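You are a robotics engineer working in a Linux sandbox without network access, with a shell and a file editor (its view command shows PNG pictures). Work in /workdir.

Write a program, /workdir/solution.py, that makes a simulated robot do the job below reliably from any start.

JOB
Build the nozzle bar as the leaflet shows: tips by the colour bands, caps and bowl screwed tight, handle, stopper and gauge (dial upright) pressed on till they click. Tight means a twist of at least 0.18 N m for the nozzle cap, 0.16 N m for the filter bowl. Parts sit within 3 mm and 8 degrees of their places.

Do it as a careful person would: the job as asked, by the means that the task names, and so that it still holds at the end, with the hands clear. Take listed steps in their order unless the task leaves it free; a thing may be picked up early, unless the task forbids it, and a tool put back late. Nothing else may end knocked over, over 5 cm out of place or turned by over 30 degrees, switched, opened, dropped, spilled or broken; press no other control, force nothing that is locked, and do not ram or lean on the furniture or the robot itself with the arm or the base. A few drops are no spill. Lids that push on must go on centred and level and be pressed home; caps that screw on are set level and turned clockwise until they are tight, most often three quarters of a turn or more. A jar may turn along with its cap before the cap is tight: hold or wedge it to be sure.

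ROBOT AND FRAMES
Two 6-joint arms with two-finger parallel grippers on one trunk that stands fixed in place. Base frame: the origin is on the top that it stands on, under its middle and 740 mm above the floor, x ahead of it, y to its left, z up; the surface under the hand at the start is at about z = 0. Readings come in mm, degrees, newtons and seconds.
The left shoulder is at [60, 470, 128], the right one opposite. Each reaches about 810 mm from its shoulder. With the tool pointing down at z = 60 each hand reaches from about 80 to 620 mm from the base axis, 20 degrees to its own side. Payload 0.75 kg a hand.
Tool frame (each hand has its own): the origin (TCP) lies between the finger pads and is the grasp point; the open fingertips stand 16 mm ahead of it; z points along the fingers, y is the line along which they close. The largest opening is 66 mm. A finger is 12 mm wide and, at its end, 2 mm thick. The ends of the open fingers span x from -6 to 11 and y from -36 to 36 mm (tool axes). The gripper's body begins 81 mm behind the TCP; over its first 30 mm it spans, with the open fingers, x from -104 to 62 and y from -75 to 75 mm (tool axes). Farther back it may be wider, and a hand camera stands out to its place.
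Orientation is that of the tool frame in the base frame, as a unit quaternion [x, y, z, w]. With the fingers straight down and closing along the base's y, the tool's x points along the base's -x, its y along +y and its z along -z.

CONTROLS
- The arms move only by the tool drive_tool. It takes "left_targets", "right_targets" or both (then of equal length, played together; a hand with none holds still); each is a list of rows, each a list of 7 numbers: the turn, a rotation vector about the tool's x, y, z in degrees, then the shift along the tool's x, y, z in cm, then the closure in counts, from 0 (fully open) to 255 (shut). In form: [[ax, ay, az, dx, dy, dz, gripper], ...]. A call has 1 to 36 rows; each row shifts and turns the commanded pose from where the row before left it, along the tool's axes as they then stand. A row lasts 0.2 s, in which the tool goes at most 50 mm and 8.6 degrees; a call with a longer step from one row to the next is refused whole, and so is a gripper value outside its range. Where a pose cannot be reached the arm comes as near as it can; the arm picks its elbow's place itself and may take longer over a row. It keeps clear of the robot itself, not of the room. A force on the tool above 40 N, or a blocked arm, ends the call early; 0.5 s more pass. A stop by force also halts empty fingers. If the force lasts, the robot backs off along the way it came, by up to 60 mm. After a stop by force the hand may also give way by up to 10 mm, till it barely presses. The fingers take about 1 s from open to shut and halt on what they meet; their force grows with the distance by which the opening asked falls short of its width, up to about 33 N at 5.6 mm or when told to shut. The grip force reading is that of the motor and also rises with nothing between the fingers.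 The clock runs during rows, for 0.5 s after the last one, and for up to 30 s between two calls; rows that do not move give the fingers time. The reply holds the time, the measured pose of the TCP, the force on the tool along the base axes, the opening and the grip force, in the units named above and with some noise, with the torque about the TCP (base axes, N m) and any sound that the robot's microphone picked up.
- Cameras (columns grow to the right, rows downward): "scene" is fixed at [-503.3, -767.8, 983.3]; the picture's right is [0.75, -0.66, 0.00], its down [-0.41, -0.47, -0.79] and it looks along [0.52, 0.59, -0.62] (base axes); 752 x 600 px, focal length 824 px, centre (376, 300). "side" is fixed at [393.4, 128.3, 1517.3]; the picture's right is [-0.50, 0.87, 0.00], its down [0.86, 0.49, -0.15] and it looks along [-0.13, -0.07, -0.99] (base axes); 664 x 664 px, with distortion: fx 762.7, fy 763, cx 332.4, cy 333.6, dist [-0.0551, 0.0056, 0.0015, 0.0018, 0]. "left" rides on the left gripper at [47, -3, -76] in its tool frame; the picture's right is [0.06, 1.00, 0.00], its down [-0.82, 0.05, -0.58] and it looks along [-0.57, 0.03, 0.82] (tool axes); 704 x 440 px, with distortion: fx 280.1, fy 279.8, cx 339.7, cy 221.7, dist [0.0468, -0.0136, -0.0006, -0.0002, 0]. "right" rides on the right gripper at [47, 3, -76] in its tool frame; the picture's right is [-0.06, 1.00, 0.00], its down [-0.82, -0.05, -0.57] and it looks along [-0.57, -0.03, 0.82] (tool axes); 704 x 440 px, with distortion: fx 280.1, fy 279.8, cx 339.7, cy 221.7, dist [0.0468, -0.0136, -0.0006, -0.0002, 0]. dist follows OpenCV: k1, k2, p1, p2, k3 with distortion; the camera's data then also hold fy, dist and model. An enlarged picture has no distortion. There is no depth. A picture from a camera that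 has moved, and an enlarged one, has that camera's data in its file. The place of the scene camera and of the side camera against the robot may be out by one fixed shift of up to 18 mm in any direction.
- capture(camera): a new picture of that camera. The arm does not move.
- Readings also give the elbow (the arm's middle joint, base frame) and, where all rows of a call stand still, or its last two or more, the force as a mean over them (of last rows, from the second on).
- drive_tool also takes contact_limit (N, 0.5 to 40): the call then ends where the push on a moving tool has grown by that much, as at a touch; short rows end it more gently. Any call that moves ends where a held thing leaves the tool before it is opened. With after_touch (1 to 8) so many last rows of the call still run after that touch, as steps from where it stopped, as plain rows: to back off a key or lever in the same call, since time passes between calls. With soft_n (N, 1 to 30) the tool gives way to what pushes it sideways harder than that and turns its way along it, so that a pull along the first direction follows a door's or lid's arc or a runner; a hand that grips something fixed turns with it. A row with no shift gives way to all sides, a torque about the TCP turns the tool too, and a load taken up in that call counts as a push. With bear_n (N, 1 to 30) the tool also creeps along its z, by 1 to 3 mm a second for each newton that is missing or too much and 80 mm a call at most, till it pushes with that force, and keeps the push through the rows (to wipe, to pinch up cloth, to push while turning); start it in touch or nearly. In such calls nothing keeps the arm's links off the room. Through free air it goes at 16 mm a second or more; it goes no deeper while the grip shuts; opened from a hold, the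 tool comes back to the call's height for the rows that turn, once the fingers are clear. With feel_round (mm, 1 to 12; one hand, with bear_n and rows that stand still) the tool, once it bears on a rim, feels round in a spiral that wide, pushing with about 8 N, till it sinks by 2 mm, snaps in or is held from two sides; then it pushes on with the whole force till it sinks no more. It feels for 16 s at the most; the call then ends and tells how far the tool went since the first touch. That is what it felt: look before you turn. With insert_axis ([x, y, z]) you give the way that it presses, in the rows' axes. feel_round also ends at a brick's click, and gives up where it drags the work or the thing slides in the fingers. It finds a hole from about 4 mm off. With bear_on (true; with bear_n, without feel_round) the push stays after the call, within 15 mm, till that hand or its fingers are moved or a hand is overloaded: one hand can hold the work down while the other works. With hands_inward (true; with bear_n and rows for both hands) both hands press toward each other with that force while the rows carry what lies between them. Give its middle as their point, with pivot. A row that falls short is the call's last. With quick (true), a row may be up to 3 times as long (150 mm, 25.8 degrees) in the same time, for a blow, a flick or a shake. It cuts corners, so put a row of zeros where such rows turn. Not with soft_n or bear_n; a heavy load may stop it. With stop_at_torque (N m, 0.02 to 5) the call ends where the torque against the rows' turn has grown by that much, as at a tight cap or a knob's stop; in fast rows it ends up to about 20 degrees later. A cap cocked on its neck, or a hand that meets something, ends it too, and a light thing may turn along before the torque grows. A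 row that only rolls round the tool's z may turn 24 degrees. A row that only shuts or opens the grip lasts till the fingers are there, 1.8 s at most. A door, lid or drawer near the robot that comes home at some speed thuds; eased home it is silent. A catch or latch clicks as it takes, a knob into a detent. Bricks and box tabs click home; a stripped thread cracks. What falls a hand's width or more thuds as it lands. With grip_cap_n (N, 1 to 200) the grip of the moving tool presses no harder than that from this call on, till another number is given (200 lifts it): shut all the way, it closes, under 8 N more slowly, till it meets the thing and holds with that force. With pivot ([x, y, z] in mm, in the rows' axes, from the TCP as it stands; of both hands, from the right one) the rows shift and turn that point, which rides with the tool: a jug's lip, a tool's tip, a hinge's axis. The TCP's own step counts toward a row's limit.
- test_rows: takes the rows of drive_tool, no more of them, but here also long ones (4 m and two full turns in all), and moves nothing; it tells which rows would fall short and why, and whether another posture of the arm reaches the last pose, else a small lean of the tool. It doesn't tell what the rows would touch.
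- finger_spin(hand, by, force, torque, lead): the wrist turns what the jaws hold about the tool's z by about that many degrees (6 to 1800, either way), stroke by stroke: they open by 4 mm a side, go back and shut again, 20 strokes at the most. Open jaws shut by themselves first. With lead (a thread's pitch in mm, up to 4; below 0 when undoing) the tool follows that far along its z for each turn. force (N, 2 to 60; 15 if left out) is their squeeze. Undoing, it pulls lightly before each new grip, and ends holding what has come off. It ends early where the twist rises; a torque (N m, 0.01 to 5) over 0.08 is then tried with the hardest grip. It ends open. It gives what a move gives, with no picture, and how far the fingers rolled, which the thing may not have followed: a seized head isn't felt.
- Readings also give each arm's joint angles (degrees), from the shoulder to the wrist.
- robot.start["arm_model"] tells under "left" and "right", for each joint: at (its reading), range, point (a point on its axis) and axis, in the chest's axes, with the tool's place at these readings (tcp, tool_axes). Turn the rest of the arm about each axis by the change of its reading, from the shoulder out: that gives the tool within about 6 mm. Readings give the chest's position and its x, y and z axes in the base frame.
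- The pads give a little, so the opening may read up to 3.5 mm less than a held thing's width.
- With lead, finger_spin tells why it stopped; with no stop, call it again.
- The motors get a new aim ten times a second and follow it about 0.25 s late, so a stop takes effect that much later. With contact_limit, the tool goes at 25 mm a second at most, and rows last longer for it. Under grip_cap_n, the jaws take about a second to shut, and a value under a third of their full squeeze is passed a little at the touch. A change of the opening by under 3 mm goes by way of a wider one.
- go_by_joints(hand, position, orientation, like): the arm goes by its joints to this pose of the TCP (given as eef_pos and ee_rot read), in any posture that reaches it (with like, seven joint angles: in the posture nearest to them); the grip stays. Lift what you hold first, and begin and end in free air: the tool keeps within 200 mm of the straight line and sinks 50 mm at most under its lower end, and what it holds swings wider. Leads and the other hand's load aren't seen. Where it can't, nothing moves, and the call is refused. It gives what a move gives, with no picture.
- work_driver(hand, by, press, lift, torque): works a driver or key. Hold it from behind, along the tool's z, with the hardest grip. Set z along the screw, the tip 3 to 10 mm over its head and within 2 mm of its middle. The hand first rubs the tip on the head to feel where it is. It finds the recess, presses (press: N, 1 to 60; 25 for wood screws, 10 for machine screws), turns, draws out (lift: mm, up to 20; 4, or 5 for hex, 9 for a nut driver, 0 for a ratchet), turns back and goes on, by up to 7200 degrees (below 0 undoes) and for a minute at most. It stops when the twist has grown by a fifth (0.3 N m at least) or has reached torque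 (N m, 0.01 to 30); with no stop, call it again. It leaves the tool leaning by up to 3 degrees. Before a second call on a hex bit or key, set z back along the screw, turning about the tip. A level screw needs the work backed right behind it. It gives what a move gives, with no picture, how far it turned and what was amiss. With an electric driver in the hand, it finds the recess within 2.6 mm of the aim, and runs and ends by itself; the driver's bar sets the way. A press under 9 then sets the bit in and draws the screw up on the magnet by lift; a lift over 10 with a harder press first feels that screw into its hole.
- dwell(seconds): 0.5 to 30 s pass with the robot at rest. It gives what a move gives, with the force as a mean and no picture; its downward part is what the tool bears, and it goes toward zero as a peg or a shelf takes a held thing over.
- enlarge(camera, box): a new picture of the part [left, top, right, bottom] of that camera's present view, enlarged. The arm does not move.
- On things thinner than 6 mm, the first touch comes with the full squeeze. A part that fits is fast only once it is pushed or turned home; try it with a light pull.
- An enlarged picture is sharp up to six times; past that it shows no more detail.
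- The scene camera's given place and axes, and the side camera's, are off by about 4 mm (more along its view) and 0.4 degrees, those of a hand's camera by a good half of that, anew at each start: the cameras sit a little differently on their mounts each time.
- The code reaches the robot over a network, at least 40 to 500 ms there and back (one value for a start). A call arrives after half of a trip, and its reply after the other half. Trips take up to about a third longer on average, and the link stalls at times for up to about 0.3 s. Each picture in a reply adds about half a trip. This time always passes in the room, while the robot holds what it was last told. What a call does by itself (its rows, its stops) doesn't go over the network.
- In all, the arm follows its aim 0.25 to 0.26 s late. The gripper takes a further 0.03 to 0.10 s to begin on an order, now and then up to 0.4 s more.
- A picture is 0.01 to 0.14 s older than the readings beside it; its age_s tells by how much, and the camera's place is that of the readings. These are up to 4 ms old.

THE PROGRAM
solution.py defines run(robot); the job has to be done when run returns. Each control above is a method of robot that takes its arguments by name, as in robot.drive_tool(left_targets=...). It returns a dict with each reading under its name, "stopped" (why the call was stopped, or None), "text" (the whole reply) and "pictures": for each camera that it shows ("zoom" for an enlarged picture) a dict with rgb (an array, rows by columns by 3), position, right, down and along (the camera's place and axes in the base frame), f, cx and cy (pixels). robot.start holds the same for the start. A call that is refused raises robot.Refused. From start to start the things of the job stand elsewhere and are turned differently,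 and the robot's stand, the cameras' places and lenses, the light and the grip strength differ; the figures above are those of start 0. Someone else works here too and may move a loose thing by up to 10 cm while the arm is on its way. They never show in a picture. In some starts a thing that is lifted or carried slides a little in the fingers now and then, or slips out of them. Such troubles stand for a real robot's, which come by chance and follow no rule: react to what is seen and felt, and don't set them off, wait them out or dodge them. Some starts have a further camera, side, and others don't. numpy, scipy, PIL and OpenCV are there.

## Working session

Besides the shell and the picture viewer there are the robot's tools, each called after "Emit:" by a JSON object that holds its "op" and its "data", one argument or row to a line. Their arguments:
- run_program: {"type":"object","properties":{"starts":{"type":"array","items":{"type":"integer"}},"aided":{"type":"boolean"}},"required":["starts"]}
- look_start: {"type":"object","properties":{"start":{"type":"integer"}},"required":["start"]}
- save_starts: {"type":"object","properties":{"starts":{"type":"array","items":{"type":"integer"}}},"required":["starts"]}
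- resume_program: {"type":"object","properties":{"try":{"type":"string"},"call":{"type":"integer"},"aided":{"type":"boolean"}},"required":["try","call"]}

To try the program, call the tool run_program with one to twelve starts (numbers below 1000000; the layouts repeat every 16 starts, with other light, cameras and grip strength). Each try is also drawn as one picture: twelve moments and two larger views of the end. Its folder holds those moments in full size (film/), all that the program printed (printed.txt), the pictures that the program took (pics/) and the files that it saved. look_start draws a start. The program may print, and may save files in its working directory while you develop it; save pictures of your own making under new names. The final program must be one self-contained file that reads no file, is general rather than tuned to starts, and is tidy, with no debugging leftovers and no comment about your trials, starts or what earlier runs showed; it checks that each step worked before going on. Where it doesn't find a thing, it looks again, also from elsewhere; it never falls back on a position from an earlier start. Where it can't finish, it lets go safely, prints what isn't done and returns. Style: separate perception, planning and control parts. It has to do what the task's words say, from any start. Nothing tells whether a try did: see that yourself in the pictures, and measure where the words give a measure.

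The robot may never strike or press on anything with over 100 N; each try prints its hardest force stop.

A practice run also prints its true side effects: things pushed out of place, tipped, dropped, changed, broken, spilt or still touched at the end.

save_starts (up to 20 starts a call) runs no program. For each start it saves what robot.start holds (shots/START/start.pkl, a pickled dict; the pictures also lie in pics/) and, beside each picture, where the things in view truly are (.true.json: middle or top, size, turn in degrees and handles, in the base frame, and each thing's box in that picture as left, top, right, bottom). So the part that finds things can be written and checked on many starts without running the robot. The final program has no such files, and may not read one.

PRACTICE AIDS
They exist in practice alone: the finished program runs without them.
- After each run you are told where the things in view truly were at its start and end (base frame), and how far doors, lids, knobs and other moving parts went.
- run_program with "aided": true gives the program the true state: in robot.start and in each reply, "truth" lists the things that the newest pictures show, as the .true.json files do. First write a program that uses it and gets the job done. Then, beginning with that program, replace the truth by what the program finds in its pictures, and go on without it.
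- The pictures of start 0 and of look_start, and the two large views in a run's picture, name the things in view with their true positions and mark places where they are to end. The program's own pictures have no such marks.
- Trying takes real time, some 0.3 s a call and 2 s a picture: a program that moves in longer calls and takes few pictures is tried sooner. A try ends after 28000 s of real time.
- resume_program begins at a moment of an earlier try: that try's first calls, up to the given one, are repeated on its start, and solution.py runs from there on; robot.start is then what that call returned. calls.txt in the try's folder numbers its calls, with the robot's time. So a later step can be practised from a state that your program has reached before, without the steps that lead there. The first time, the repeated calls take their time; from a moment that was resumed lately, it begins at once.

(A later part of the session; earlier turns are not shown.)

```bash
cd /workdir; ls; cat src/70_arm*; cat src/75_crew*
```

```text
dev
pics
runs
shots
solution.py
src
src_bak_025
src_bak_026
src_bak_030
src_bak_032
src_bak_033
src_bak_035
src_bak_040
start0


# ======================================================================================
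# Control: one arm and its camera
# ======================================================================================

class Setback(Exception):
    """Something didn't go as planned; the step is begun again from what is seen then."""


# How far each joint may hang in its gears.
GEAR_PLAY = np.array([0.3, 0.2, 0.2, 0.3, 0.3, 0.4]) * DEG
FULL_GRIP = 200


def closure_for(opening):
    return int(round(255 * (1 - np.clip(opening / FULL_OPENING, 0, 1))))


def row_for(step, closure):
    return [*map(float, step[3:] / DEG), *map(float, step[:3] / 10), closure]


class Arm:
    """An arm with what is known of its true place: the base's pose in the world, an offset for each
    joint's reading, and the camera's mount. Its paths are lists of joint readings."""

    def __init__(self, robot, hand):
        self.robot, self.hand = robot, hand
        start = robot.start
        shoulder = np.add(start["chest position"], start["arm_model"][hand]["point"][1])
        self.linkage = Linkage(shoulder.round(), hand == "left")
        self.base, self.offsets = np.eye(4), np.zeros(6)
        self.doubt = np.diag(np.r_[np.diag(spread((15, 15, 2), (0.1, 0.1, 1))),
                                   (np.array([1.5, 1.5, 1.5, 3, 3, 3]) * DEG) ** 2])
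        self.trail, self.closure, self.latched = np.zeros(6), 0, False
        self.note(start)
        self.lens = View(start["pictures"][hand])
        self.mount = inverse(self.linkage.pose(self.angles)) @ self.lens.camera

    def note(self, reply):
        """Takes in a reply's readings; the tool's pose sharpens those of the joints."""
        self.reply = reply
        angles = np.delete(self.read("joint angles"), 2) * DEG
        told = frame(self.read("eef_pos"), Rotation.from_quat(self.read("ee_rot")).as_matrix())
        slopes, weights = self.linkage.jacobian(angles), np.linalg.inv(spread(0.1, 0.04))
        self.angles = angles + np.linalg.solve(slopes.T @ weights @ slopes + np.eye(6) / (0.03 * DEG) ** 2,
                                               slopes.T @ weights @ change(self.linkage.pose(angles), told))
        self.opening = float(self.read("opening"))
        return self.listen(reply)

    def listen(self, reply):
        """Notes a catch that snaps in or pops out again."""
        for sound in re.findall("snap|pop", " ".join(re.findall("heard.*", reply.get("text", "")))):
            self.latched = sound == "snap"
        return reply

    def read(self, name):
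        return np.array(self.reply[f"{self.hand}_{name}"], float)

    @property
    def push(self):
        """The force with which the tool bears down on something."""
        return self.read("contact_force")[2]

    # ----- where it is

    def pose(self, angles):
        return self.base @ self.linkage.pose(angles + self.offsets)

    def angles_for(self, tool):
        return self.linkage.angles(inverse(self.base) @ tool) - self.offsets

    @property
    def tool(self):
        return self.pose(self.angles)

    @property
    def camera(self):
        return self.tool @ self.mount

    def slopes(self, thing):
        """How a thing's pose, as the camera sees it, changes with the base's pose and the offsets."""
        joints = adjoint(inverse(thing) @ self.tool) @ self.linkage.jacobian(self.angles + self.offsets)
        return -np.c_[adjoint(inverse(thing) @ self.base), joints]

    def looseness(self, thing):
        """The covariance of a thing's pose in the camera's axes that no calibration removes."""
        joints = self.slopes(thing)[:, 6:] * GEAR_PLAY
        lever = adjoint(inverse(thing) @ self.camera)
        return joints @ joints.T + lever @ spread(0.5, 0.25) @ lever.T

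    def uncertainty(self, thing):
        slopes = self.slopes(thing)
        return slopes @ self.doubt @ slopes.T + self.looseness(thing)

    def calibrate(self, thing, found):
        """Learns from a fit of a thing whose pose in the world is known."""
        slopes = self.slopes(thing)
        noise = self.looseness(thing) + found.covariance
        gain = self.doubt @ slopes.T @ np.linalg.inv(slopes @ self.doubt @ slopes.T + noise)
        step = gain @ change(thing, found.pose)
        self.base, self.offsets = self.base @ nudge(step[:6]), self.offsets + step[6:]
        self.doubt = self.doubt - gain @ slopes @ self.doubt

    # ----- looking

    def view(self, picture):
        view = View(picture, self.lens.table)
        view.camera, view.riders = self.camera, placed(finger_solids(self.opening, *FINGER_BULK), inverse(self.mount))
        return view

    def picture(self):
        self.lens = self.view(self.listen(self.robot.capture(camera=self.hand))["pictures"][self.hand])
        return self.lens

    def close_up(self, points, zoom=2.0):
        """An enlarged picture about the middle of some points in the world."""
        self.lens.camera = self.camera
        pixels = self.lens.pixels(points)
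        half = self.lens.size / zoom / 2
        middle = np.clip((pixels.min(0) + pixels.max(0)) / 2, half, self.lens.size - half)
        reply = self.robot.enlarge(camera=self.hand, box=[int(v) for v in (*middle - half, *middle + half)])
        return self.view(self.listen(reply)["pictures"]["zoom"])

    def find_mount(self):
        """Measures where the camera sits on the hand, from a picture of the fingers."""
        self.open_to(30)
        view = self.close_up([carry(self.tool, (4, 0, 8))], 3)
        view.riders = []
        found = fit(view, finger_solids(self.opening, *FINGER_OUTLINE), self.tool, spread(2.5, 0.2))
        if found.score > 0.1:
            self.mount[:3, 3] = carry(inverse(found.pose), view.eye)
        self.open_to(FULL_OPENING)

    # ----- moving

    def call(self, control, **arguments):
        try:
            return self.note(control(**arguments))
        except self.robot.Refused as refusal:
            raise Setback(str(refusal)) from refusal

    def drive(self, rows, **options):
        return self.call(self.robot.drive_tool, **{f"{self.hand}_targets": rows}, **options)

    def rest(self, count):
        return [[0, 0, 0, 0, 0, 0, self.closure]] * count

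    def rows(self, path, stride):
        """Rows along a path that lead each joint by its friction, and the lead they end with."""
        corners = np.array([self.angles, *path])
        lengths = [max(np.linalg.norm(step[:3]) / stride, np.linalg.norm(step[3:]) / (stride * 0.17 * DEG), 1e-6)
                   for step in (change(self.linkage.pose(a), self.linkage.pose(b)) for a, b in zip(corners, path))]
        marks = np.r_[0, np.cumsum(lengths)]
        count = max(int(np.ceil(marks[-1])), 1) + (2 if marks[-1] > 2 else 0)
        pace = np.cumsum(np.minimum(np.minimum(np.arange(1, count + 1), np.arange(count, 0, -1)), 3))
        way = np.array([np.interp(pace / pace[-1] * marks[-1], marks, joint) for joint in corners.T]).T
        rows, trail, last, friction = [], self.trail, self.angles, self.linkage.friction(path[-1])
        command = self.linkage.pose(last + trail)
        for angles in way:
            moving = np.abs(angles - last) > 0.15 * friction
            trail, last = np.where(moving, np.sign(angles - last) * friction, trail), np.where(moving, angles, last)
            step = change(command, self.linkage.pose(last + trail))
            command = command @ nudge(step)
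            rows.append(row_for(step, self.closure))
        return rows, trail

    def follow(self, path, stride=35.0, **options):
        """Goes along a path, at most a stride in a row; tells why it was stopped, if it was."""
        rows, trail = self.rows(path, stride)
        short = np.abs(path[-1] - self.angles).max() < 2 * DEG
        rows += self.rest(1)
        for first in range(0, len(rows), 36):
            stopped = self.drive(rows[first:first + 36], **options)["stopped"]
            if stopped:
                self.trail = np.zeros(6)
                return stopped
        friction = self.linkage.friction(self.angles)
        self.trail = np.clip(trail + path[-1] - self.angles, -friction, friction) if short else trail
        behind = np.linalg.norm(self.miss(self.pose(path[-1]), (0, 0, 0)))
        return "the hand is blocked" if behind > 9 and np.linalg.norm(self.read("contact_force")) > 14 else None

    def line(self, goal, start=None):
        """The straight path to a pose."""
        start = self.tool if start is None else start
        step = change(start, goal)
        count = int(np.linalg.norm(step[:3]) / 8 + np.linalg.norm(step[3:]) / (3 * DEG)) + 1
        return [self.angles_for(blend(start, goal, (k + 1) / count)) for k in range(count)]

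    def glide(self, goal, stride, **options):
        """Goes straight to a pose, leaning the tool if it is out of reach otherwise."""
        goal = within_reach(self, goal)
        if goal is None:
            raise Setback("a pose is out of reach")
        return self.follow(self.line(goal), stride, **options)

    def can_reach(self, poses, opening):
        """Whether the controller would take the hand through these poses to the last one."""
        told = [self.linkage.pose(angles) for angles in (self.angles, *map(self.angles_for, poses))]
        rows = [row_for(change(a, b), closure_for(opening)) for a, b in zip(told, told[1:])]
        verdict = self.robot.test_rows(**{f"{self.hand}_targets": rows})["text"]
        return f"row {len(rows)}:" not in verdict and "no clear posture" not in verdict

    def swing_to(self, goal):
        """Goes to a pose by the joints, high over the table."""
        self.follow(np.linspace(self.angles, self.angles_for(goal), 8)[1:])

    def miss(self, goal, point):
        return carry(goal, point) - carry(self.tool, point)

    def trim(self, goal, point, upward, stride=10.0):
        """Moves a point of the tool to its goal by few joints: sideways by the wrist, upward by the shoulder."""
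        tool, joints = self.tool, [1, 3, 4, 5] if upward else [3, 4, 5]
        slopes = adjoint(frame(R=tool[:3, :3]) @ frame(-np.asarray(point))) @ self.linkage.jacobian(
            self.angles + self.offsets)[:, joints]
        wanted = np.r_[self.miss(goal, point), rotvec(goal[:3, :3] @ tool[:3, :3].T)]
        weights, angles = np.array([1, 1, upward, 5, 5, 5]), self.angles.copy()
        angles[joints] += np.linalg.lstsq(slopes * weights[:, None], wanted * weights, rcond=None)[0]
        return self.follow([angles], stride)

    def settle(self, goal, point=(0, 0, 0), sideways=0.7, upward=1.5, most_push=None):
        """Brings a point of the tool to where it lies at the goal, against the joints' friction,
        unless the tool comes to bear on something."""
        most_push = self.push + 9 if most_push is None else most_push
        for _ in range(6):
            miss = self.miss(goal, point)
            askew = np.linalg.norm(change(self.tool, goal)[3:])
            if self.push > most_push and miss[2] < 0:
                return
            if np.hypot(*miss[:2]) > 3.5 or abs(miss[2]) > 6 or askew > 2 * DEG:
                stopped = self.follow(self.line(goal), 12.0)
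            elif np.hypot(*miss[:2]) > sideways or abs(miss[2]) > upward:
                stopped = self.trim(goal, point, abs(miss[2]) > upward)
            else:
                return
            if stopped:
                raise Setback(stopped)

    def shift(self, way, count, **options):
        """Shifts the command by a vector of the world, whether or not the tool can follow."""
        step = way @ self.tool[:3, :3] / count / 10
        return self.drive([[0, 0, 0, *map(float, step), self.closure]] * count + self.rest(2), **options)["stopped"]

    def feel_in(self, way):
        """Presses a held part on its socket's rim and feels round for the hole."""
        self.drive(self.rest(3), bear_n=4, feel_round=4, insert_axis=[float(v) for v in way @ self.tool[:3, :3]])
        self.trail = np.zeros(6)

    @property
    def roll(self):
        """The last joint's angle, counted about the tool's z."""
        return self.angles[5] * self.linkage.signs[5]

    @property
    def twist(self):
        """The torque with which the hand turns about the tool's z."""
        return -self.read("wrist_torque") @ self.tool[:3, 2]

    def roll_by(self, angle, opening, pitch=0.0, **options):
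        """Sets the fingers, then rolls the tool along a thread of this pitch; tells how far it went."""
        count, before = int(abs(angle) / (22 * DEG)) + 1, self.roll
        first, self.closure = closure_for(opening) != self.closure, closure_for(opening)
        row = [0, 0, float(angle / count / DEG), 0, 0, float(pitch * angle / count / (20 * np.pi)), self.closure]
        if self.drive(self.rest(first) + [row] * count + self.rest(1), **options)["stopped"]:
            self.trail = np.zeros(6)
        return self.roll - before

    def open_to(self, width):
        if closure_for(width) != self.closure:
            self.closure = closure_for(width)
            self.drive(self.rest(1), grip_cap_n=FULL_GRIP)

    def grip(self):
        self.closure = 255
        self.drive(self.rest(2), grip_cap_n=FULL_GRIP)


# ======================================================================================
# Control: getting about and looking about
# ======================================================================================

def side_of(arm):
    return 1 if arm.hand == "left" else -1


def own_side(arm, x, y, z, turn_deg=0):
    """A pose with the fingers straight down, given for the left arm and mirrored for the right."""
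    return frame((x, y * side_of(arm), z), rot(EZ * turn_deg * DEG * side_of(arm)) @ np.diag([-1, 1, -1]))


def parking(arm):
    return own_side(arm, 290, 440, 260)


class Crew:
    """Both arms with what they know of the table: they get about and look about, one at a time."""

    def __init__(self, robot):
        self.robot = robot
        self.arms = [Arm(robot, hand) for hand in ("left", "right")]
        self.cameras = [name for name in ("scene", "side") if name in robot.start["pictures"]]
        self.world = World()
        self.planner = Planner(self.world, self.arms)

    # ----- getting about

    def travel(self, arm, goal, load=None):
        for other in self.arms:
            if other is not arm:
                self.park(other)
        self.move(arm, goal, load)

    def park(self, arm):
        if np.linalg.norm(arm.miss(parking(arm), (0, 0, 0))) > 60:
            self.move(arm, parking(arm))

    def move(self, arm, goal, load=None):
        end = within_reach(arm, goal)
        path = None if end is None else self.planner.route(arm, end, load)
        trouble = arm.follow(path) if path else "no clear way for the arm"
        if trouble:
            self.planner.failures += [(arm, goal), (arm, backed(goal, -50))]
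            raise Setback(trouble)

    # ----- the survey

    def fixed_views(self):
        return [View(self.robot.capture(camera=name)["pictures"][name]) for name in self.cameras]

    def survey(self):
        """Finds the bar, the rack and the leaflet, and calibrates both arms on the bar."""
        for arm in self.arms:
            arm.swing_to(parking(arm))
            arm.find_mount()
        fixed_views, world = self.fixed_views(), self.world
        world.spot_bar(fixed_views)
        views = [self.first_sight(arm) for arm in self.arms]
        world.spot_furniture(fixed_views + views)
        for posts in (((110, 170, -60), (200, 160, 90)), ((20, 220, 10), (150, 220, -120))):
            for arm, (y, z, turn) in itertools.product(self.arms, posts):
                for x in (-20, -70, -120):
                    with contextlib.suppress(Setback):
                        self.travel(arm, world.bar @ own_side(arm, x, y, z, turn))
                        views.append(self.calibrated_picture(arm))
                        break
            world.base = blend(*(arm.base for arm in self.arms), 0.5)
            if world.fit_furniture(views):
                break
        for view in views[len(self.arms):]:
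            world.take_stock(view)

    def first_sight(self, arm):
        """Looks at the bar from high up and calibrates on it; if need be, spots it anew from there."""
        world = self.world
        for anew, (x, y, turn) in itertools.product((False, True), ((220, 200, -10), (160, 300, -35), (300, 330, -60))):
            arm.swing_to(own_side(arm, x, y, 250, turn))
            view = arm.picture()
            if anew and arm is self.arms[0]:
                world.spot_bar([view])
            found = fit_about(view, world.bar_model, world.bar, arm.uncertainty(world.bar), 35)
            if found.score > (0.38 if anew else 0.3) and found.count > 100:
                arm.calibrate(world.bar, found)
                view.camera = arm.camera
                arm.swing_to(parking(arm))
                return view
        raise Setback("the bar can't be found")

    def calibrated_picture(self, arm):
        """A wide picture; if it shows enough of the bar, the arm is calibrated on it."""
        view = arm.picture()
        found = self.world.fit_bar(view, arm.uncertainty(self.world.bar))
        if found.score > 0.3 and found.count > 150:
            arm.calibrate(self.world.bar, found)
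            view.camera = arm.camera
        return view

    # ----- finding parts

    def look_at(self, point, distance, away_from=None):
        """Takes stock about a point, if an arm can look there."""
        arm, tool = self.planner.vantage(np.asarray(point, float), distance, away_from=away_from)
        if arm:
            self.travel(arm, tool)
            arm.open_to(FULL_OPENING)
            self.world.take_stock(self.calibrated_picture(arm))

    def search(self, enough, near=None, thorough=False):
        """Looks over the table until enough is found, if possible beginning near a point. A thorough
        search also looks closer, from two sides, and under the bar, and takes no known part on trust."""
        def rows(xs, ys):
            return [np.array([x, y, BEAM_FOOT]) for number, y in enumerate(ys) for x in xs[::1 if number % 2 else -1]]

        looks = [(0, point, 180, None) for point in rows((130, 330, 530), (470, 200, -200, -470))]
        if thorough:
            close = rows((60, 200, 340, 480, 620), np.arange(540, -541, -180))
            looks += [(delay, point, 130, side) for delay, side in ((60, EX), (160, -EX)) for point in close]
            looks += [(100, carry(self.world.bar, (0, y, 6)), 110, None) for y in np.linspace(-225, 225, 4)]
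        if near is not None:
            looks.sort(key=lambda look: look[0] + np.linalg.norm(look[1] - near))
        obstacles = Obstacles(self.world.furniture)
        for _, point, distance, away_from in looks:
            if enough():
                return
            if obstacles.gap(point[None], np.zeros(1)) > -15:
                self.world.doubt(point, 200 * thorough)
                with contextlib.suppress(Setback):
                    self.look_at(point, distance, away_from)

    def examine(self, arm, part):
        """Looks closely at a part that is expected under the hand; what is found takes its place."""
        world = self.world
        view = arm.close_up([part.middle])
        if world.in_pocket(part) and pocket_is_filled(view, world.rack, world.solids(part)) is not False:
            return part
        world.forget(part)
        kinds = [kind for kind in KINDS if kind.paint == part.kind.paint]
        found = recognise(view, view.pixels(part.middle), kinds, world.solids(), world.rack, closely=True)
        if found:
            read_dial(view, found)
            keep_way_round(found, part)
            world.loose.append(found)
        if not found or found.kind is not part.kind:
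            world.mirages.append(part)
        return found

    def pinpoint(self, arm, part):
        """The pose of a part just under the fingers, as this arm sees it."""
        world = self.world
        view = arm.close_up([part.middle])
        if world.in_pocket(part):
            found = fit(view, RACK, world.rack, arm.uncertainty(world.rack), part.solids)
            found.pose = found.pose @ STOPPER_POCKET
        else:
            found = refit(view, part, world.solids(part), 4 if part in world.fitted else 3)
        if found.score < 0.15 or np.linalg.norm(carry(found.pose, part.kind.middle) - part.middle) > 11:
            raise Setback(f"the {part.kind.name} has moved")
        return found.pose
```

```bash
cd /workdir; ls runs | tail -30; d=$(ls -d runs/040*316*); ls $d; cat $d/printed.txt; sed -n 670,730p $d/calls.txt | cut -c1-260
```

```text
036_start147
036_start150
036_start155
036_start156
037_start139
038_start160
038_start161
038_start162
038_start165
038_start166
038_start167
038_start168
038_start169
038_start171
038_start173
038_start174
038_start175
039_start162
040_start304
040_start305
040_start306
040_start307
040_start308
040_start309
040_start310
040_start311
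040_start314
040_start315
040_start316
040_start318
calls.txt
film
film.png
pics
printed.txt
solution.py
nozzle cap 3: the fingers haven't got the nozzle cap as they should
nozzle cap 4: the hand is blocked
nozzle cap 4: the hand is blocked
nozzle cap 4: the nozzle cap isn't tight and home yet
nozzle cap 4: stopped in row 17 (left hand): the arm was blocked; the commanded pose is now the measured one
nozzle cap 4: stopped in row 12 (left hand): the arm was blocked; the commanded pose is now the measured one
nozzle cap 4: stopped in row 12 (left hand): the arm was blocked; the commanded pose is now the measured one
The nozzle bar is built.
670 1187.7 s drive_tool
671 1191.1 s drive_tool
672 1194.7 s drive_tool
673 1196.0 s drive_tool
674 1197.2 s drive_tool
675 1198.5 s drive_tool
676 1200.3 s drive_tool
677 1201.7 s drive_tool
678 1203.0 s drive_tool
679 1204.3 s drive_tool
680 1205.6 s drive_tool
681 1206.8 s drive_tool
682 1208.1 s drive_tool
683 1209.4 s drive_tool
684 1210.6 s drive_tool
685 1211.9 s drive_tool
686 1213.1 s drive_tool
687 1213.5 s enlarge
688 1215.5 s drive_tool
689 1218.6 s drive_tool
690 1219.8 s drive_tool
691 1220.2 s capture
692 1221.3 s enlarge
693 1224.5 s drive_tool
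694 1224.9 s enlarge
695 1227.5 s drive_tool
696 1229.0 s drive_tool
697 1231.2 s drive_tool
698 1231.6 s enlarge
699 1233.0 s drive_tool
700 1235.9 s drive_tool
701 1236.2 s enlarge
702 1237.9 s drive_tool
703 1239.0 s drive_tool
704 1240.3 s drive_tool
705 1241.5 s drive_tool
706 1242.6 s drive_tool
707 1243.8 s drive_tool
708 1244.2 s enlarge
709 1245.7 s drive_tool
710 1247.0 s drive_tool
711 1248.2 s drive_tool
712 1249.3 s drive_tool
713 1250.6 s drive_tool
714 1251.9 s drive_tool
715 1252.2 s enlarge
716 1253.9 s drive_tool
717 1255.0 s drive_tool
718 1256.0 s drive_tool
719 1257.3 s drive_tool
720 1258.4 s drive_tool
721 1259.4 s drive_tool
722 1259.8 s enlarge
723 1261.2 s drive_tool
724 1262.3 s drive_tool
725 1263.4 s drive_tool
726 1264.5 s drive_tool
727 1265.5 s drive_tool
728 1266.6 s drive_tool
729 1267.6 s drive_tool
730 1269.9 s drive_tool
```

```bash
cd /workdir; cat src/78_turner*; cat src/80_fitter*
```

```text
# ======================================================================================
# Control: screwing
# ======================================================================================

THREAD_PITCH = 2.0
TIGHT_TWIST, LEAST_TWIST = 0.28, 0.2  # N m beyond the wrist's friction: aimed at, and accepted if the pads slip
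# Width times squeeze, in N mm, at which the pads slip before a thread is strained.
RUNNING_CLUTCH, TIGHTENING_CLUTCH = 640.0, 950.0


class Turner:
    """Turns a part on its thread in strokes between two rolls of the wrist, and counts the angle."""

    def __init__(self, arm, width, stroke, wound):
        self.arm, self.width, self.wound = arm, width, wound
        self.first, self.last = stroke
        self.drags, self.start = [0.09], (arm.tool, arm.roll, wound)

    def go_back(self, roll):
        """Rolls the open fingers back, and brings them to the height to which the part has sunk."""
        arm, (tool, first_roll, first_wound) = self.arm, self.start
        arm.roll_by(roll - arm.roll, self.width + 9, grip_cap_n=FULL_GRIP)
        sunk = np.clip(THREAD_PITCH * (self.wound - first_wound) / (2 * np.pi), -6, 6)
        arm.settle(lifted(tool, -sunk) @ frame(R=rot(EZ * (arm.roll - first_roll))), sideways=2.5, upward=3.5)

    def turn(self, angle, **options):
        self.wound += self.arm.roll_by(angle, 0, THREAD_PITCH, **options)
        if self.arm.opening < self.width - 7:
            raise Setback("the fingers have lost the part")

    @property
    def twist(self):
        return self.arm.twist - np.median(self.drags)

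    def undo(self):
        while self.wound > -np.pi:
            self.go_back(self.last)
            self.turn(self.first - self.last)
            if self.arm.reply["stopped"]:
                raise Setback("the part won't come undone")
        self.wound = 0

    def screw_on(self, most):
        """Runs the part on with a light grip and tightens it where it resists; tells whether it is tight."""
        for _ in range(int(most / (self.last - self.first)) + 1):
            self.go_back(self.first)
            self.turn(self.last - self.first, grip_cap_n=RUNNING_CLUTCH / self.width, stop_at_torque=0.1)
            if not self.arm.reply["stopped"] and self.twist < 0.12:
                self.drags.append(self.arm.twist)
            elif self.tighten():
                return True
        return False

    def tighten(self):
        self.go_back(self.first)
        twists = []
        while len(twists) < 28 and self.arm.roll < self.last:
            self.turn(2.5 * DEG, grip_cap_n=TIGHTENING_CLUTCH / self.width)
            twists.append(self.twist)
            if len(twists) > 2 and np.mean(twists[-3:]) > TIGHT_TWIST:
                return True
            if len(twists) > 9 and np.mean(twists[-4:]) < 0.06:
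                return False
        return np.mean(twists[-6:]) > LEAST_TWIST


# ======================================================================================
# Control: handling the parts
# ======================================================================================

BUMP = 15  # N, at which a hand that reaches for a part stops


@dataclass(eq=False)
class Step:
    """A part to go into a socket at y along the bar. The heights are those of its foot: where it
    has to pass a rim, where it comes to rest by itself and where it is home."""
    name: str
    kind: Kind
    y: float
    rims: tuple
    rest: float
    home: float
    finish: str = ""
    covers: "Step" = None
    part: Part = None
    done: bool = False
    last_seen: np.ndarray = None
    tries: int = 0
    presses: int = 0  # how often its part has been pressed since it was put on
    wound: float = 0.0  # the angle by which its part has been screwed on

    @property
    def entry(self):
        return self.rims[0]

    @property
    def is_due(self):
        return not self.covers or self.covers.done


class Fitter:
    def __init__(self, crew):
        self.crew, self.world, self.planner = crew, crew.world, crew.planner
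        self.grasp = self.load = None

    @property
    def held(self):
        return Part(self.load.kind, self.grasp.arm.tool @ self.grasp.hold, dial_read=self.load.dial_read)

    # ----- picking up

    def approach(self, part, plan):
        """Looks at a part until the plan gives a grasp for what is seen, and goes over it; tells the part
        as it was seen last, and the grasp if there is one."""
        seen_by = None
        for looks in range(4):
            grasp = self.reachable_grasp(part, plan, seen_by)
            if grasp:
                arm, hover = grasp.arm, backed(grasp.tool(part.pose), 50)
                offset = change(arm.tool, hover)
                if arm is seen_by and np.linalg.norm(offset[:3]) < 25 and np.linalg.norm(offset[3:]) < 25 * DEG:
                    return part, grasp
                oblique = angle_between(part.middle - carry(hover, arm.mount[:3, 3]), -EZ) > 38 * DEG
                if looks == 3 or arm is seen_by and (oblique or looks == 2):
                    self.crew.travel(arm, hover)
                    self.crew.calibrated_picture(arm)
                    return part, grasp
                if oblique:
                    arm, hover = self.planner.vantage(part.middle, 75, [arm])
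            elif seen_by:
                break
            else:
                arm, hover = self.planner.vantage(part.middle, 75)
            if not arm:
                break
            self.crew.travel(arm, hover)
            arm.open_to(FULL_OPENING if not grasp else max(grasp.opening, 40))
            kind, seen_by = part.kind, arm
            part = self.look_again(arm, part)
            if not part or part.kind is not kind:
                self.planner.failures += [(arm, hover), (arm, backed(hover, -50))]
                raise Setback(f"the {kind.name} isn't where it was")
        return part, None

    def reachable_grasp(self, part, plan, arm):
        """The plan's grasp; for an arm that is over the part, one that its controller allows."""
        for _ in range(12):
            grasp = plan(part)
            if not grasp or grasp.arm is not arm:
                return grasp
            tool = grasp.tool(part.pose)
            cramped = any(near_robot(self.crew.arms, point) for point in (part.middle, backed(tool, HAND + 50)[:3, 3]))
            if not cramped or arm.can_reach([backed(tool, 50), tool], grasp.opening):
                return grasp
            self.planner.barred.append((arm, tool))
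        return None

    def look_again(self, arm, part):
        view = self.crew.calibrated_picture(arm)
        if part in self.world.fitted:
            return part
        self.world.take_stock(view)
        near = [other for other in self.world.loose if other.kind.paint == part.kind.paint
                and np.linalg.norm(other.middle - part.middle) < 25]
        return self.crew.examine(arm, near[0] if near else part)

    def close_in(self, part, grasp):
        """From over a part, brings the open fingers round it and shuts them; tells where it is."""
        arm, kind = grasp.arm, part.kind
        self.planner.failures.append((arm, grasp.tool(part.pose)))
        arm.open_to(grasp.opening)
        if arm.glide(backed(grasp.tool(part.pose), 24), 14.0, contact_limit=BUMP):
            raise Setback(f"the hand has met something over the {kind.name}")
        pose = self.crew.pinpoint(arm, part)
        pose = upright(pose) if part in self.world.fitted else pose
        goal = grasp.tool(pose)
        arm.settle(backed(goal, 20), kind.pad, sideways=1.5, upward=5)
        if self.reach_down(arm, goal, kind.pad):
            arm.grip()
            if arm.opening > grasp.width + 2 and kind.deepest > 0:
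                arm.open_to(grasp.opening)
                self.reach_down(arm, frame(2 * pose[:3, 2]) @ arm.tool, kind.pad)
                arm.grip()
            if grasp.width - 4.5 < arm.opening < grasp.width + 2:
                grasp.hold, grasp.score = between_fingers(inverse(arm.tool) @ pose, kind), 0
                self.planner.failures.pop()
                return Part(kind, pose, dial_read=part.dial_read)
            if arm.opening < 4 and part in self.world.loose:
                self.world.forget(part)
        arm.open_to(grasp.opening)
        raise Setback(f"the fingers haven't got the {kind.name} as they should")

    def reach_down(self, arm, goal, point):
        """Lowers the open fingers to a pose, or to the table if that is as low; tells whether they got there."""
        touch = arm.push + 4
        for _ in range(2):
            if arm.miss(goal, point)[2] < -4 and arm.push < touch + 3:
                arm.follow(arm.line(goal), 8.0, contact_limit=BUMP)
        if arm.miss(goal, point)[2] < -4:
            return False
        on_table = carry(goal, grid(PAD_XS, [0], [PAD_END]))[:, 2].min() < 1.5
        arm.settle(goal, point, sideways=0.8 if on_table else 1.3, upward=1.3, most_push=touch)
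        for _ in range(3 * on_table):
            if arm.push < touch - 1:
                arm.shift(-1.5 * EZ, 1)
        return True

    def shove(self, part):
        """Moves a loose part out of a tight place, if that can be done."""
        shove = self.planner.shove(part) if part in self.world.loose else None
        self.world.forget(part)
        if not shove:
            return
        arm, start = shove.arm, shove.start
        self.planner.failures.append((arm, start))
        self.crew.travel(arm, backed(start, 40))
        arm.open_to(shove.opening)
        self.crew.calibrated_picture(arm)
        arm.glide(backed(start, 8), 10.0)
        arm.settle(start, (0, 0, PAD_END), sideways=1.2, upward=1.5)
        if shove.pinches:
            arm.grip()
        arm.glide(frame(shove.stroke) @ start, 10.0)
        arm.open_to(shove.opening)
        self.back_off(arm)
        self.world.loose.append(Part(part.kind, frame(shove.stroke) @ part.pose))

    def pick(self, part, step):
        step.last_seen = part.middle
        part, grasp = self.approach(part, lambda part: self.planner.choose_grasp(part, step))
        if not grasp:
            self.shove(part)
            raise Setback(f"the {part.kind.name} can't be gripped where it lay")
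        gripped = self.close_in(part, grasp)
        self.world.forget(part)
        self.grasp, self.load, step.part = grasp, gripped, None
        grasp.arm.glide(self.planner.way_out(grasp, part), 12.0)
        self.check_grip()
        self.see_load(grasp.arm.close_up([self.held.middle]), either_way_up=part.kind in (CAP, HANDLE))

    @property
    def has_load(self):
        return bool(self.load) and self.grasp.arm.opening > self.grasp.width - 7

    def check_grip(self):
        if not self.has_load:
            raise Setback(f"the {self.load.kind.name} has slipped from the fingers")

    def see_load(self, view, either_way_up=False):
        """Measures how the part sits in the fingers, which shade it; it may have slid or pivoted."""
        grasp, held, others = self.grasp, self.held, self.world.solids()
        axes = grasp.arm.tool @ frame(held.kind.pad)

        def fit_from(guess, shift, turn):
            return fit(view, held.kind.solids, guess, spread_at(guess, axes, shift, turn), others,
                       slack=held.kind.slack, shade=1.0)

        found = fit_from(held.pose, (1, 0.5, 1.2), (0.7, 1.2, 3))
        widest = 0 if found.score > max(0.62 * grasp.score, 0.25) else 26 if found.score > 0.14 else 78
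        guesses = [axes @ frame(R=rot(EY * pivot * DEG)) @ inverse(axes) @ held.pose
                   for pivot in range(-widest, widest + 1, 13)]
        options = [fit_from(guess, (3, 0.7, 5), (1.5, 10, 10)) for guess in guesses]
        found = max((option for option in options if outweighs(option, found)),
                    key=lambda option: option.score, default=found)
        if either_way_up:
            over = fit_from(found.pose @ held.kind.flip, 1, 1.5)
            found = over if over.score > 1.04 * found.score + 0.005 else found
        self.load.pose, grasp.score = found.pose, max(grasp.score, found.score)
        read_dial(view, self.load)
        grasp.hold = inverse(grasp.arm.tool) @ self.load.pose

    # ----- putting down

    def carry_to(self, pose):
        self.crew.travel(self.grasp.arm, self.grasp.tool(pose), Part(self.load.kind, self.grasp.hold))
        self.check_grip()

    def release(self):
        """Opens the fingers and backs off; tells where the part was let go."""
        arm, part = self.grasp.arm, self.held
        self.grasp = self.load = None
        arm.open_to(arm.opening + 11)
        self.back_off(arm)
        return part

    def back_off(self, arm):
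        arm.glide(backed(arm.tool, 38), 12.0)

    def set_down(self, pose):
        """Looks whether a spot on the table is free, and if so puts the held part there."""
        arm, kind = self.grasp.arm, self.load.kind
        self.carry_to(lifted(pose, 66))
        view = arm.picture()
        self.see_load(arm.close_up([self.held.middle]))
        view.riders += placed(kind.solids, inverse(arm.mount) @ self.grasp.hold)
        self.world.take_stock(view)
        if not self.planner.has_room(self.grasp, kind, pose):
            return False
        arm.settle(self.grasp.tool(lifted(pose, 6)), self.grasp.hold[:3, 3], sideways=3, upward=3)
        arm.glide(self.grasp.tool(lifted(pose, -3.5)), 3.0)
        self.check_grip()
        self.release()
        self.world.loose.append(Part(kind, pose))
        return True

    def sight_socket(self, step):
        """Measures the held part and the bar in one picture; tells the bar's pose. If the part hides
        much of the bar, a wide picture helps."""
        arm, world = self.grasp.arm, self.world
        view = arm.close_up([self.held.middle, carry(world.bar, (0, step.y, step.entry - 15))])
        self.see_load(view)
        doubt = arm.uncertainty(world.bar)
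        found = world.fit_bar(view, doubt, self.held.solids)
        if found.count < 300:
            wide = world.fit_bar(arm.picture(), doubt, self.held.solids)
            if wide.score > 0.2:
                doubt = np.linalg.inv(np.linalg.inv(doubt) + 0.5 * wide.information)
                found = world.fit_bar(view, doubt, self.held.solids, wide.pose)
        if found.score < 0.12:
            raise Setback("the socket can't be made out")
        return found.pose

    def aim(self, step, turn, height):
        """Brings the held part over its socket, with its foot at this height, until a picture shows it there;
        tells the bar's pose."""
        arm = self.grasp.arm
        for _ in range(4):
            bar = self.sight_socket(step)
            goal, foot = self.grasp.tool(bar @ frame((0, step.y, height), turn)), self.grasp.hold[:3, 3]
            if not within_range(arm.angles_for(goal), -4 * DEG):
                raise Setback("the socket is out of reach")
            miss = np.linalg.norm(arm.miss(goal, foot) * (1, 1, 0.2))
            arm.settle(goal, foot, sideways=0.5, upward=2.5)
            if miss < 1.2:
                break
        self.check_grip()
        return bar

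    def insert(self, step, pose):
        """Takes the held part past each rim of its socket in turn; tells whether it went in."""
        arm, last = self.grasp.arm, step.rims[-1]
        turn = (inverse(self.world.bar) @ pose)[:3, :3]

        def foot():
            return (inverse(bar) @ self.held.pose)[2, 3]

        def lower(distance):
            goal = frame(-distance * bar[:3, 2]) @ arm.tool
            if abs(distance) < 16:
                arm.trim(goal, self.grasp.hold[:3, 3], True, 4.0)
            else:
                arm.follow(arm.line(goal), 4.0)
            self.check_grip()

        over = lifted(pose, step.entry + 18 - step.rest)
        self.carry_to(over)
        self.planner.failures.append((arm, self.grasp.tool(over)))
        step.last_seen = self.held.middle
        for rim in step.rims:
            below, past = max(rim - 8, step.rest - 2), max(rim - 3.2, (rim + step.rest) / 2)
            for attempt in range(3):
                bar = self.aim(step, turn, rim + 4)
                lower(foot() - below)
                if foot() > past and attempt and rim == last and lean(self.grasp.hold) < 26 * DEG:
                    arm.feel_in(-bar[:3, 2])
                    lower(foot() - below)
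                if foot() < past:
                    break
                lower(below - rim - 6)
            else:
                break
        else:
            if below > step.rest:
                lower(foot() - step.rest + 2)
            bar = self.sight_socket(step)
            offset = carry(inverse(bar) @ self.held.pose, (0, 0, last - foot()))[:2] - (0, step.y)
            if foot() < (last + step.rest) / 2 + 1 and np.linalg.norm(offset) < 3.5:
                self.planner.failures.pop()
                return True
        lower(foot() - step.entry - 14)
        if step.kind is BOWL and rim == step.entry:  # it bore on the screen, so its closed end is down
            self.grasp.hold = self.grasp.hold @ BOWL.flip
        return False

    def press(self, step):
        """Pushes the held part down till it clicks or the force is high, and eases off."""
        arm, pushed = self.grasp.arm, 0
        step.presses += 1
        while not arm.latched and arm.push < 30 and pushed < 50:
            if arm.shift(-4 * EZ, 2):
                return
            pushed += 4
        while pushed > 0 and arm.push > 9:
            way = min(0.5 * arm.push, pushed)
            arm.shift(way * EZ, 3)
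            pushed -= way

    def deliver(self, step, socket=True):
        """Takes the held part to its socket, or to where it can be gripped better."""
        arm = self.grasp.arm
        for _ in range(3):
            placing = self.planner.choose_placing(self.grasp, step, self.load.turn_known, socket)
            arm.latched = False
            if not placing:
                break
            if not placing.in_socket:
                if self.set_down(placing.pose):
                    step.last_seen = placing.pose[:3, 3]
                    return
            elif self.insert(step, placing.pose):
                step.presses, square = 0, lean(self.grasp.hold) < 15 * DEG
                if step.finish == "press" and square and is_turned_right(self.held, self.world.bar):
                    self.press(step)
                self.inspect(arm, step, self.release())
                if step.finish != "screw":
                    step.done = self.is_home(step) and (arm.latched or not step.finish)
                return
        raise Setback(f"the {step.kind.name} doesn't go in")

    def inspect(self, arm, step, part):
        """Sees how a part that was let go sits in its socket, and whether a cap has its tip; notes that."""
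        world, kind = self.world, step.kind
        world.forget(step.part)
        step.part, step.last_seen = None, part.middle
        view = arm.close_up([part.middle])
        bar = world.fit_bar(view, arm.uncertainty(world.bar), part.solids).pose
        view.camera = world.bar @ inverse(bar) @ view.camera
        pose = world.bar @ inverse(bar) @ part.pose
        seated = world.bar @ frame((0, step.y, step.rest), rot(EZ * heading((inverse(world.bar) @ pose)[:3, 0])))
        rim = frame((0, 0, step.entry - step.rest))
        found = max((fit(view, kind.solids, guess, spread_at(guess, guess @ rim, (0.7, 0.7, 3), (turn, turn, 5)),
                         world.solids(), slack=kind.slack)
                     for guess, turn in ((seated, 1), (pose, 3))), key=lambda option: option.score)
        if found.score < 0.12:
            raise Setback(f"the {kind.name} isn't in its socket")
        step.part = Part(kind, found.pose, dial_read=part.dial_read)
        read_dial(view, step.part)
        world.fitted.append(step.part)
        under = step.covers
        if kind is CAP and under.part and not step.wound and is_missing(view, under.part, world.solids(under.part)):
            world.forget(under.part)
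            under.part, under.done = None, False
            raise Setback(f"the {under.kind.name} under it has come off")

    def revisit(self, step):
        """Looks whether a step's socket holds its part, and notes what is seen."""
        part = step.part or Part(step.kind, self.world.bar @ frame((0, step.y, step.rest)))
        arm, tool = self.planner.vantage(carry(self.world.bar, (0, step.y, step.rest + step.kind.height)), 45)
        if arm:
            self.crew.travel(arm, tool)
            arm.open_to(FULL_OPENING)
            step.done = False
            self.inspect(arm, step, part)
            step.done = not step.finish and self.is_home(step)

    def is_home(self, step):
        pose = inverse(self.world.bar) @ step.part.pose
        return (pose[2, 3] < step.home + 2.5 and tilt(pose) < 6 * DEG
                and is_turned_right(step.part, self.world.bar, 6 * DEG))

    # ----- making fast

    def grip_seated(self, step, style=PLAIN):
        def plan(part):
            grasps = self.planner.grasps(part, self.planner.obstacles(part), PITCHES[:4], style)
            return min(grasps, key=lambda grasp: grasp.cost + lean(grasp.hold) / DEG, default=None)

        step.part.pose = upright(step.part.pose)
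        part, grasp = self.approach(step.part, plan)
        if not grasp:
            raise Setback(f"no way to grip the {part.kind.name}")
        return self.close_in(part, grasp), grasp

    def screw(self, step):
        """Screws a part on till it is tight; what an earlier try has wound on is undone first."""
        part, grasp = self.grip_seated(step, DEEP)
        arm, due = grasp.arm, (step.rest - step.home) / THREAD_PITCH * 2 * np.pi
        stroke = self.planner.stroke(arm, step.part, min(grasp.width + 9, FULL_OPENING))
        if stroke[1] - stroke[0] < 30 * DEG:
            self.planner.failures.append((arm, arm.tool))
            raise Setback(f"no room to turn the {step.kind.name}")
        turner = Turner(arm, grasp.width, stroke, step.wound)
        try:
            if step.wound:
                turner.undo()
            tight = turner.screw_on(1.5 * due)
        finally:
            step.wound = turner.wound
            arm.open_to(grasp.opening)
        self.back_off(arm)
        self.inspect(arm, step, Part(part.kind, lifted(part.pose, step.home - part.pose[2, 3])))
        home = self.is_home(step) or step.kind is BOWL and step.wound > due  # glass shows poorly
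        step.done = tight and home and step.wound > 0.6 * due
        if not step.done:
            raise Setback(f"the {step.kind.name} isn't tight and home yet")

    def press_home(self, step):
        for arm in self.crew.arms:
            arm.latched = False
        self.load, self.grasp = self.grip_seated(step)
        arm = self.grasp.arm
        self.press(step)
        self.inspect(arm, step, self.release())
        step.done = arm.latched and self.is_home(step)
        if not step.done:
            raise Setback(f"the {step.kind.name} hasn't clicked")
```

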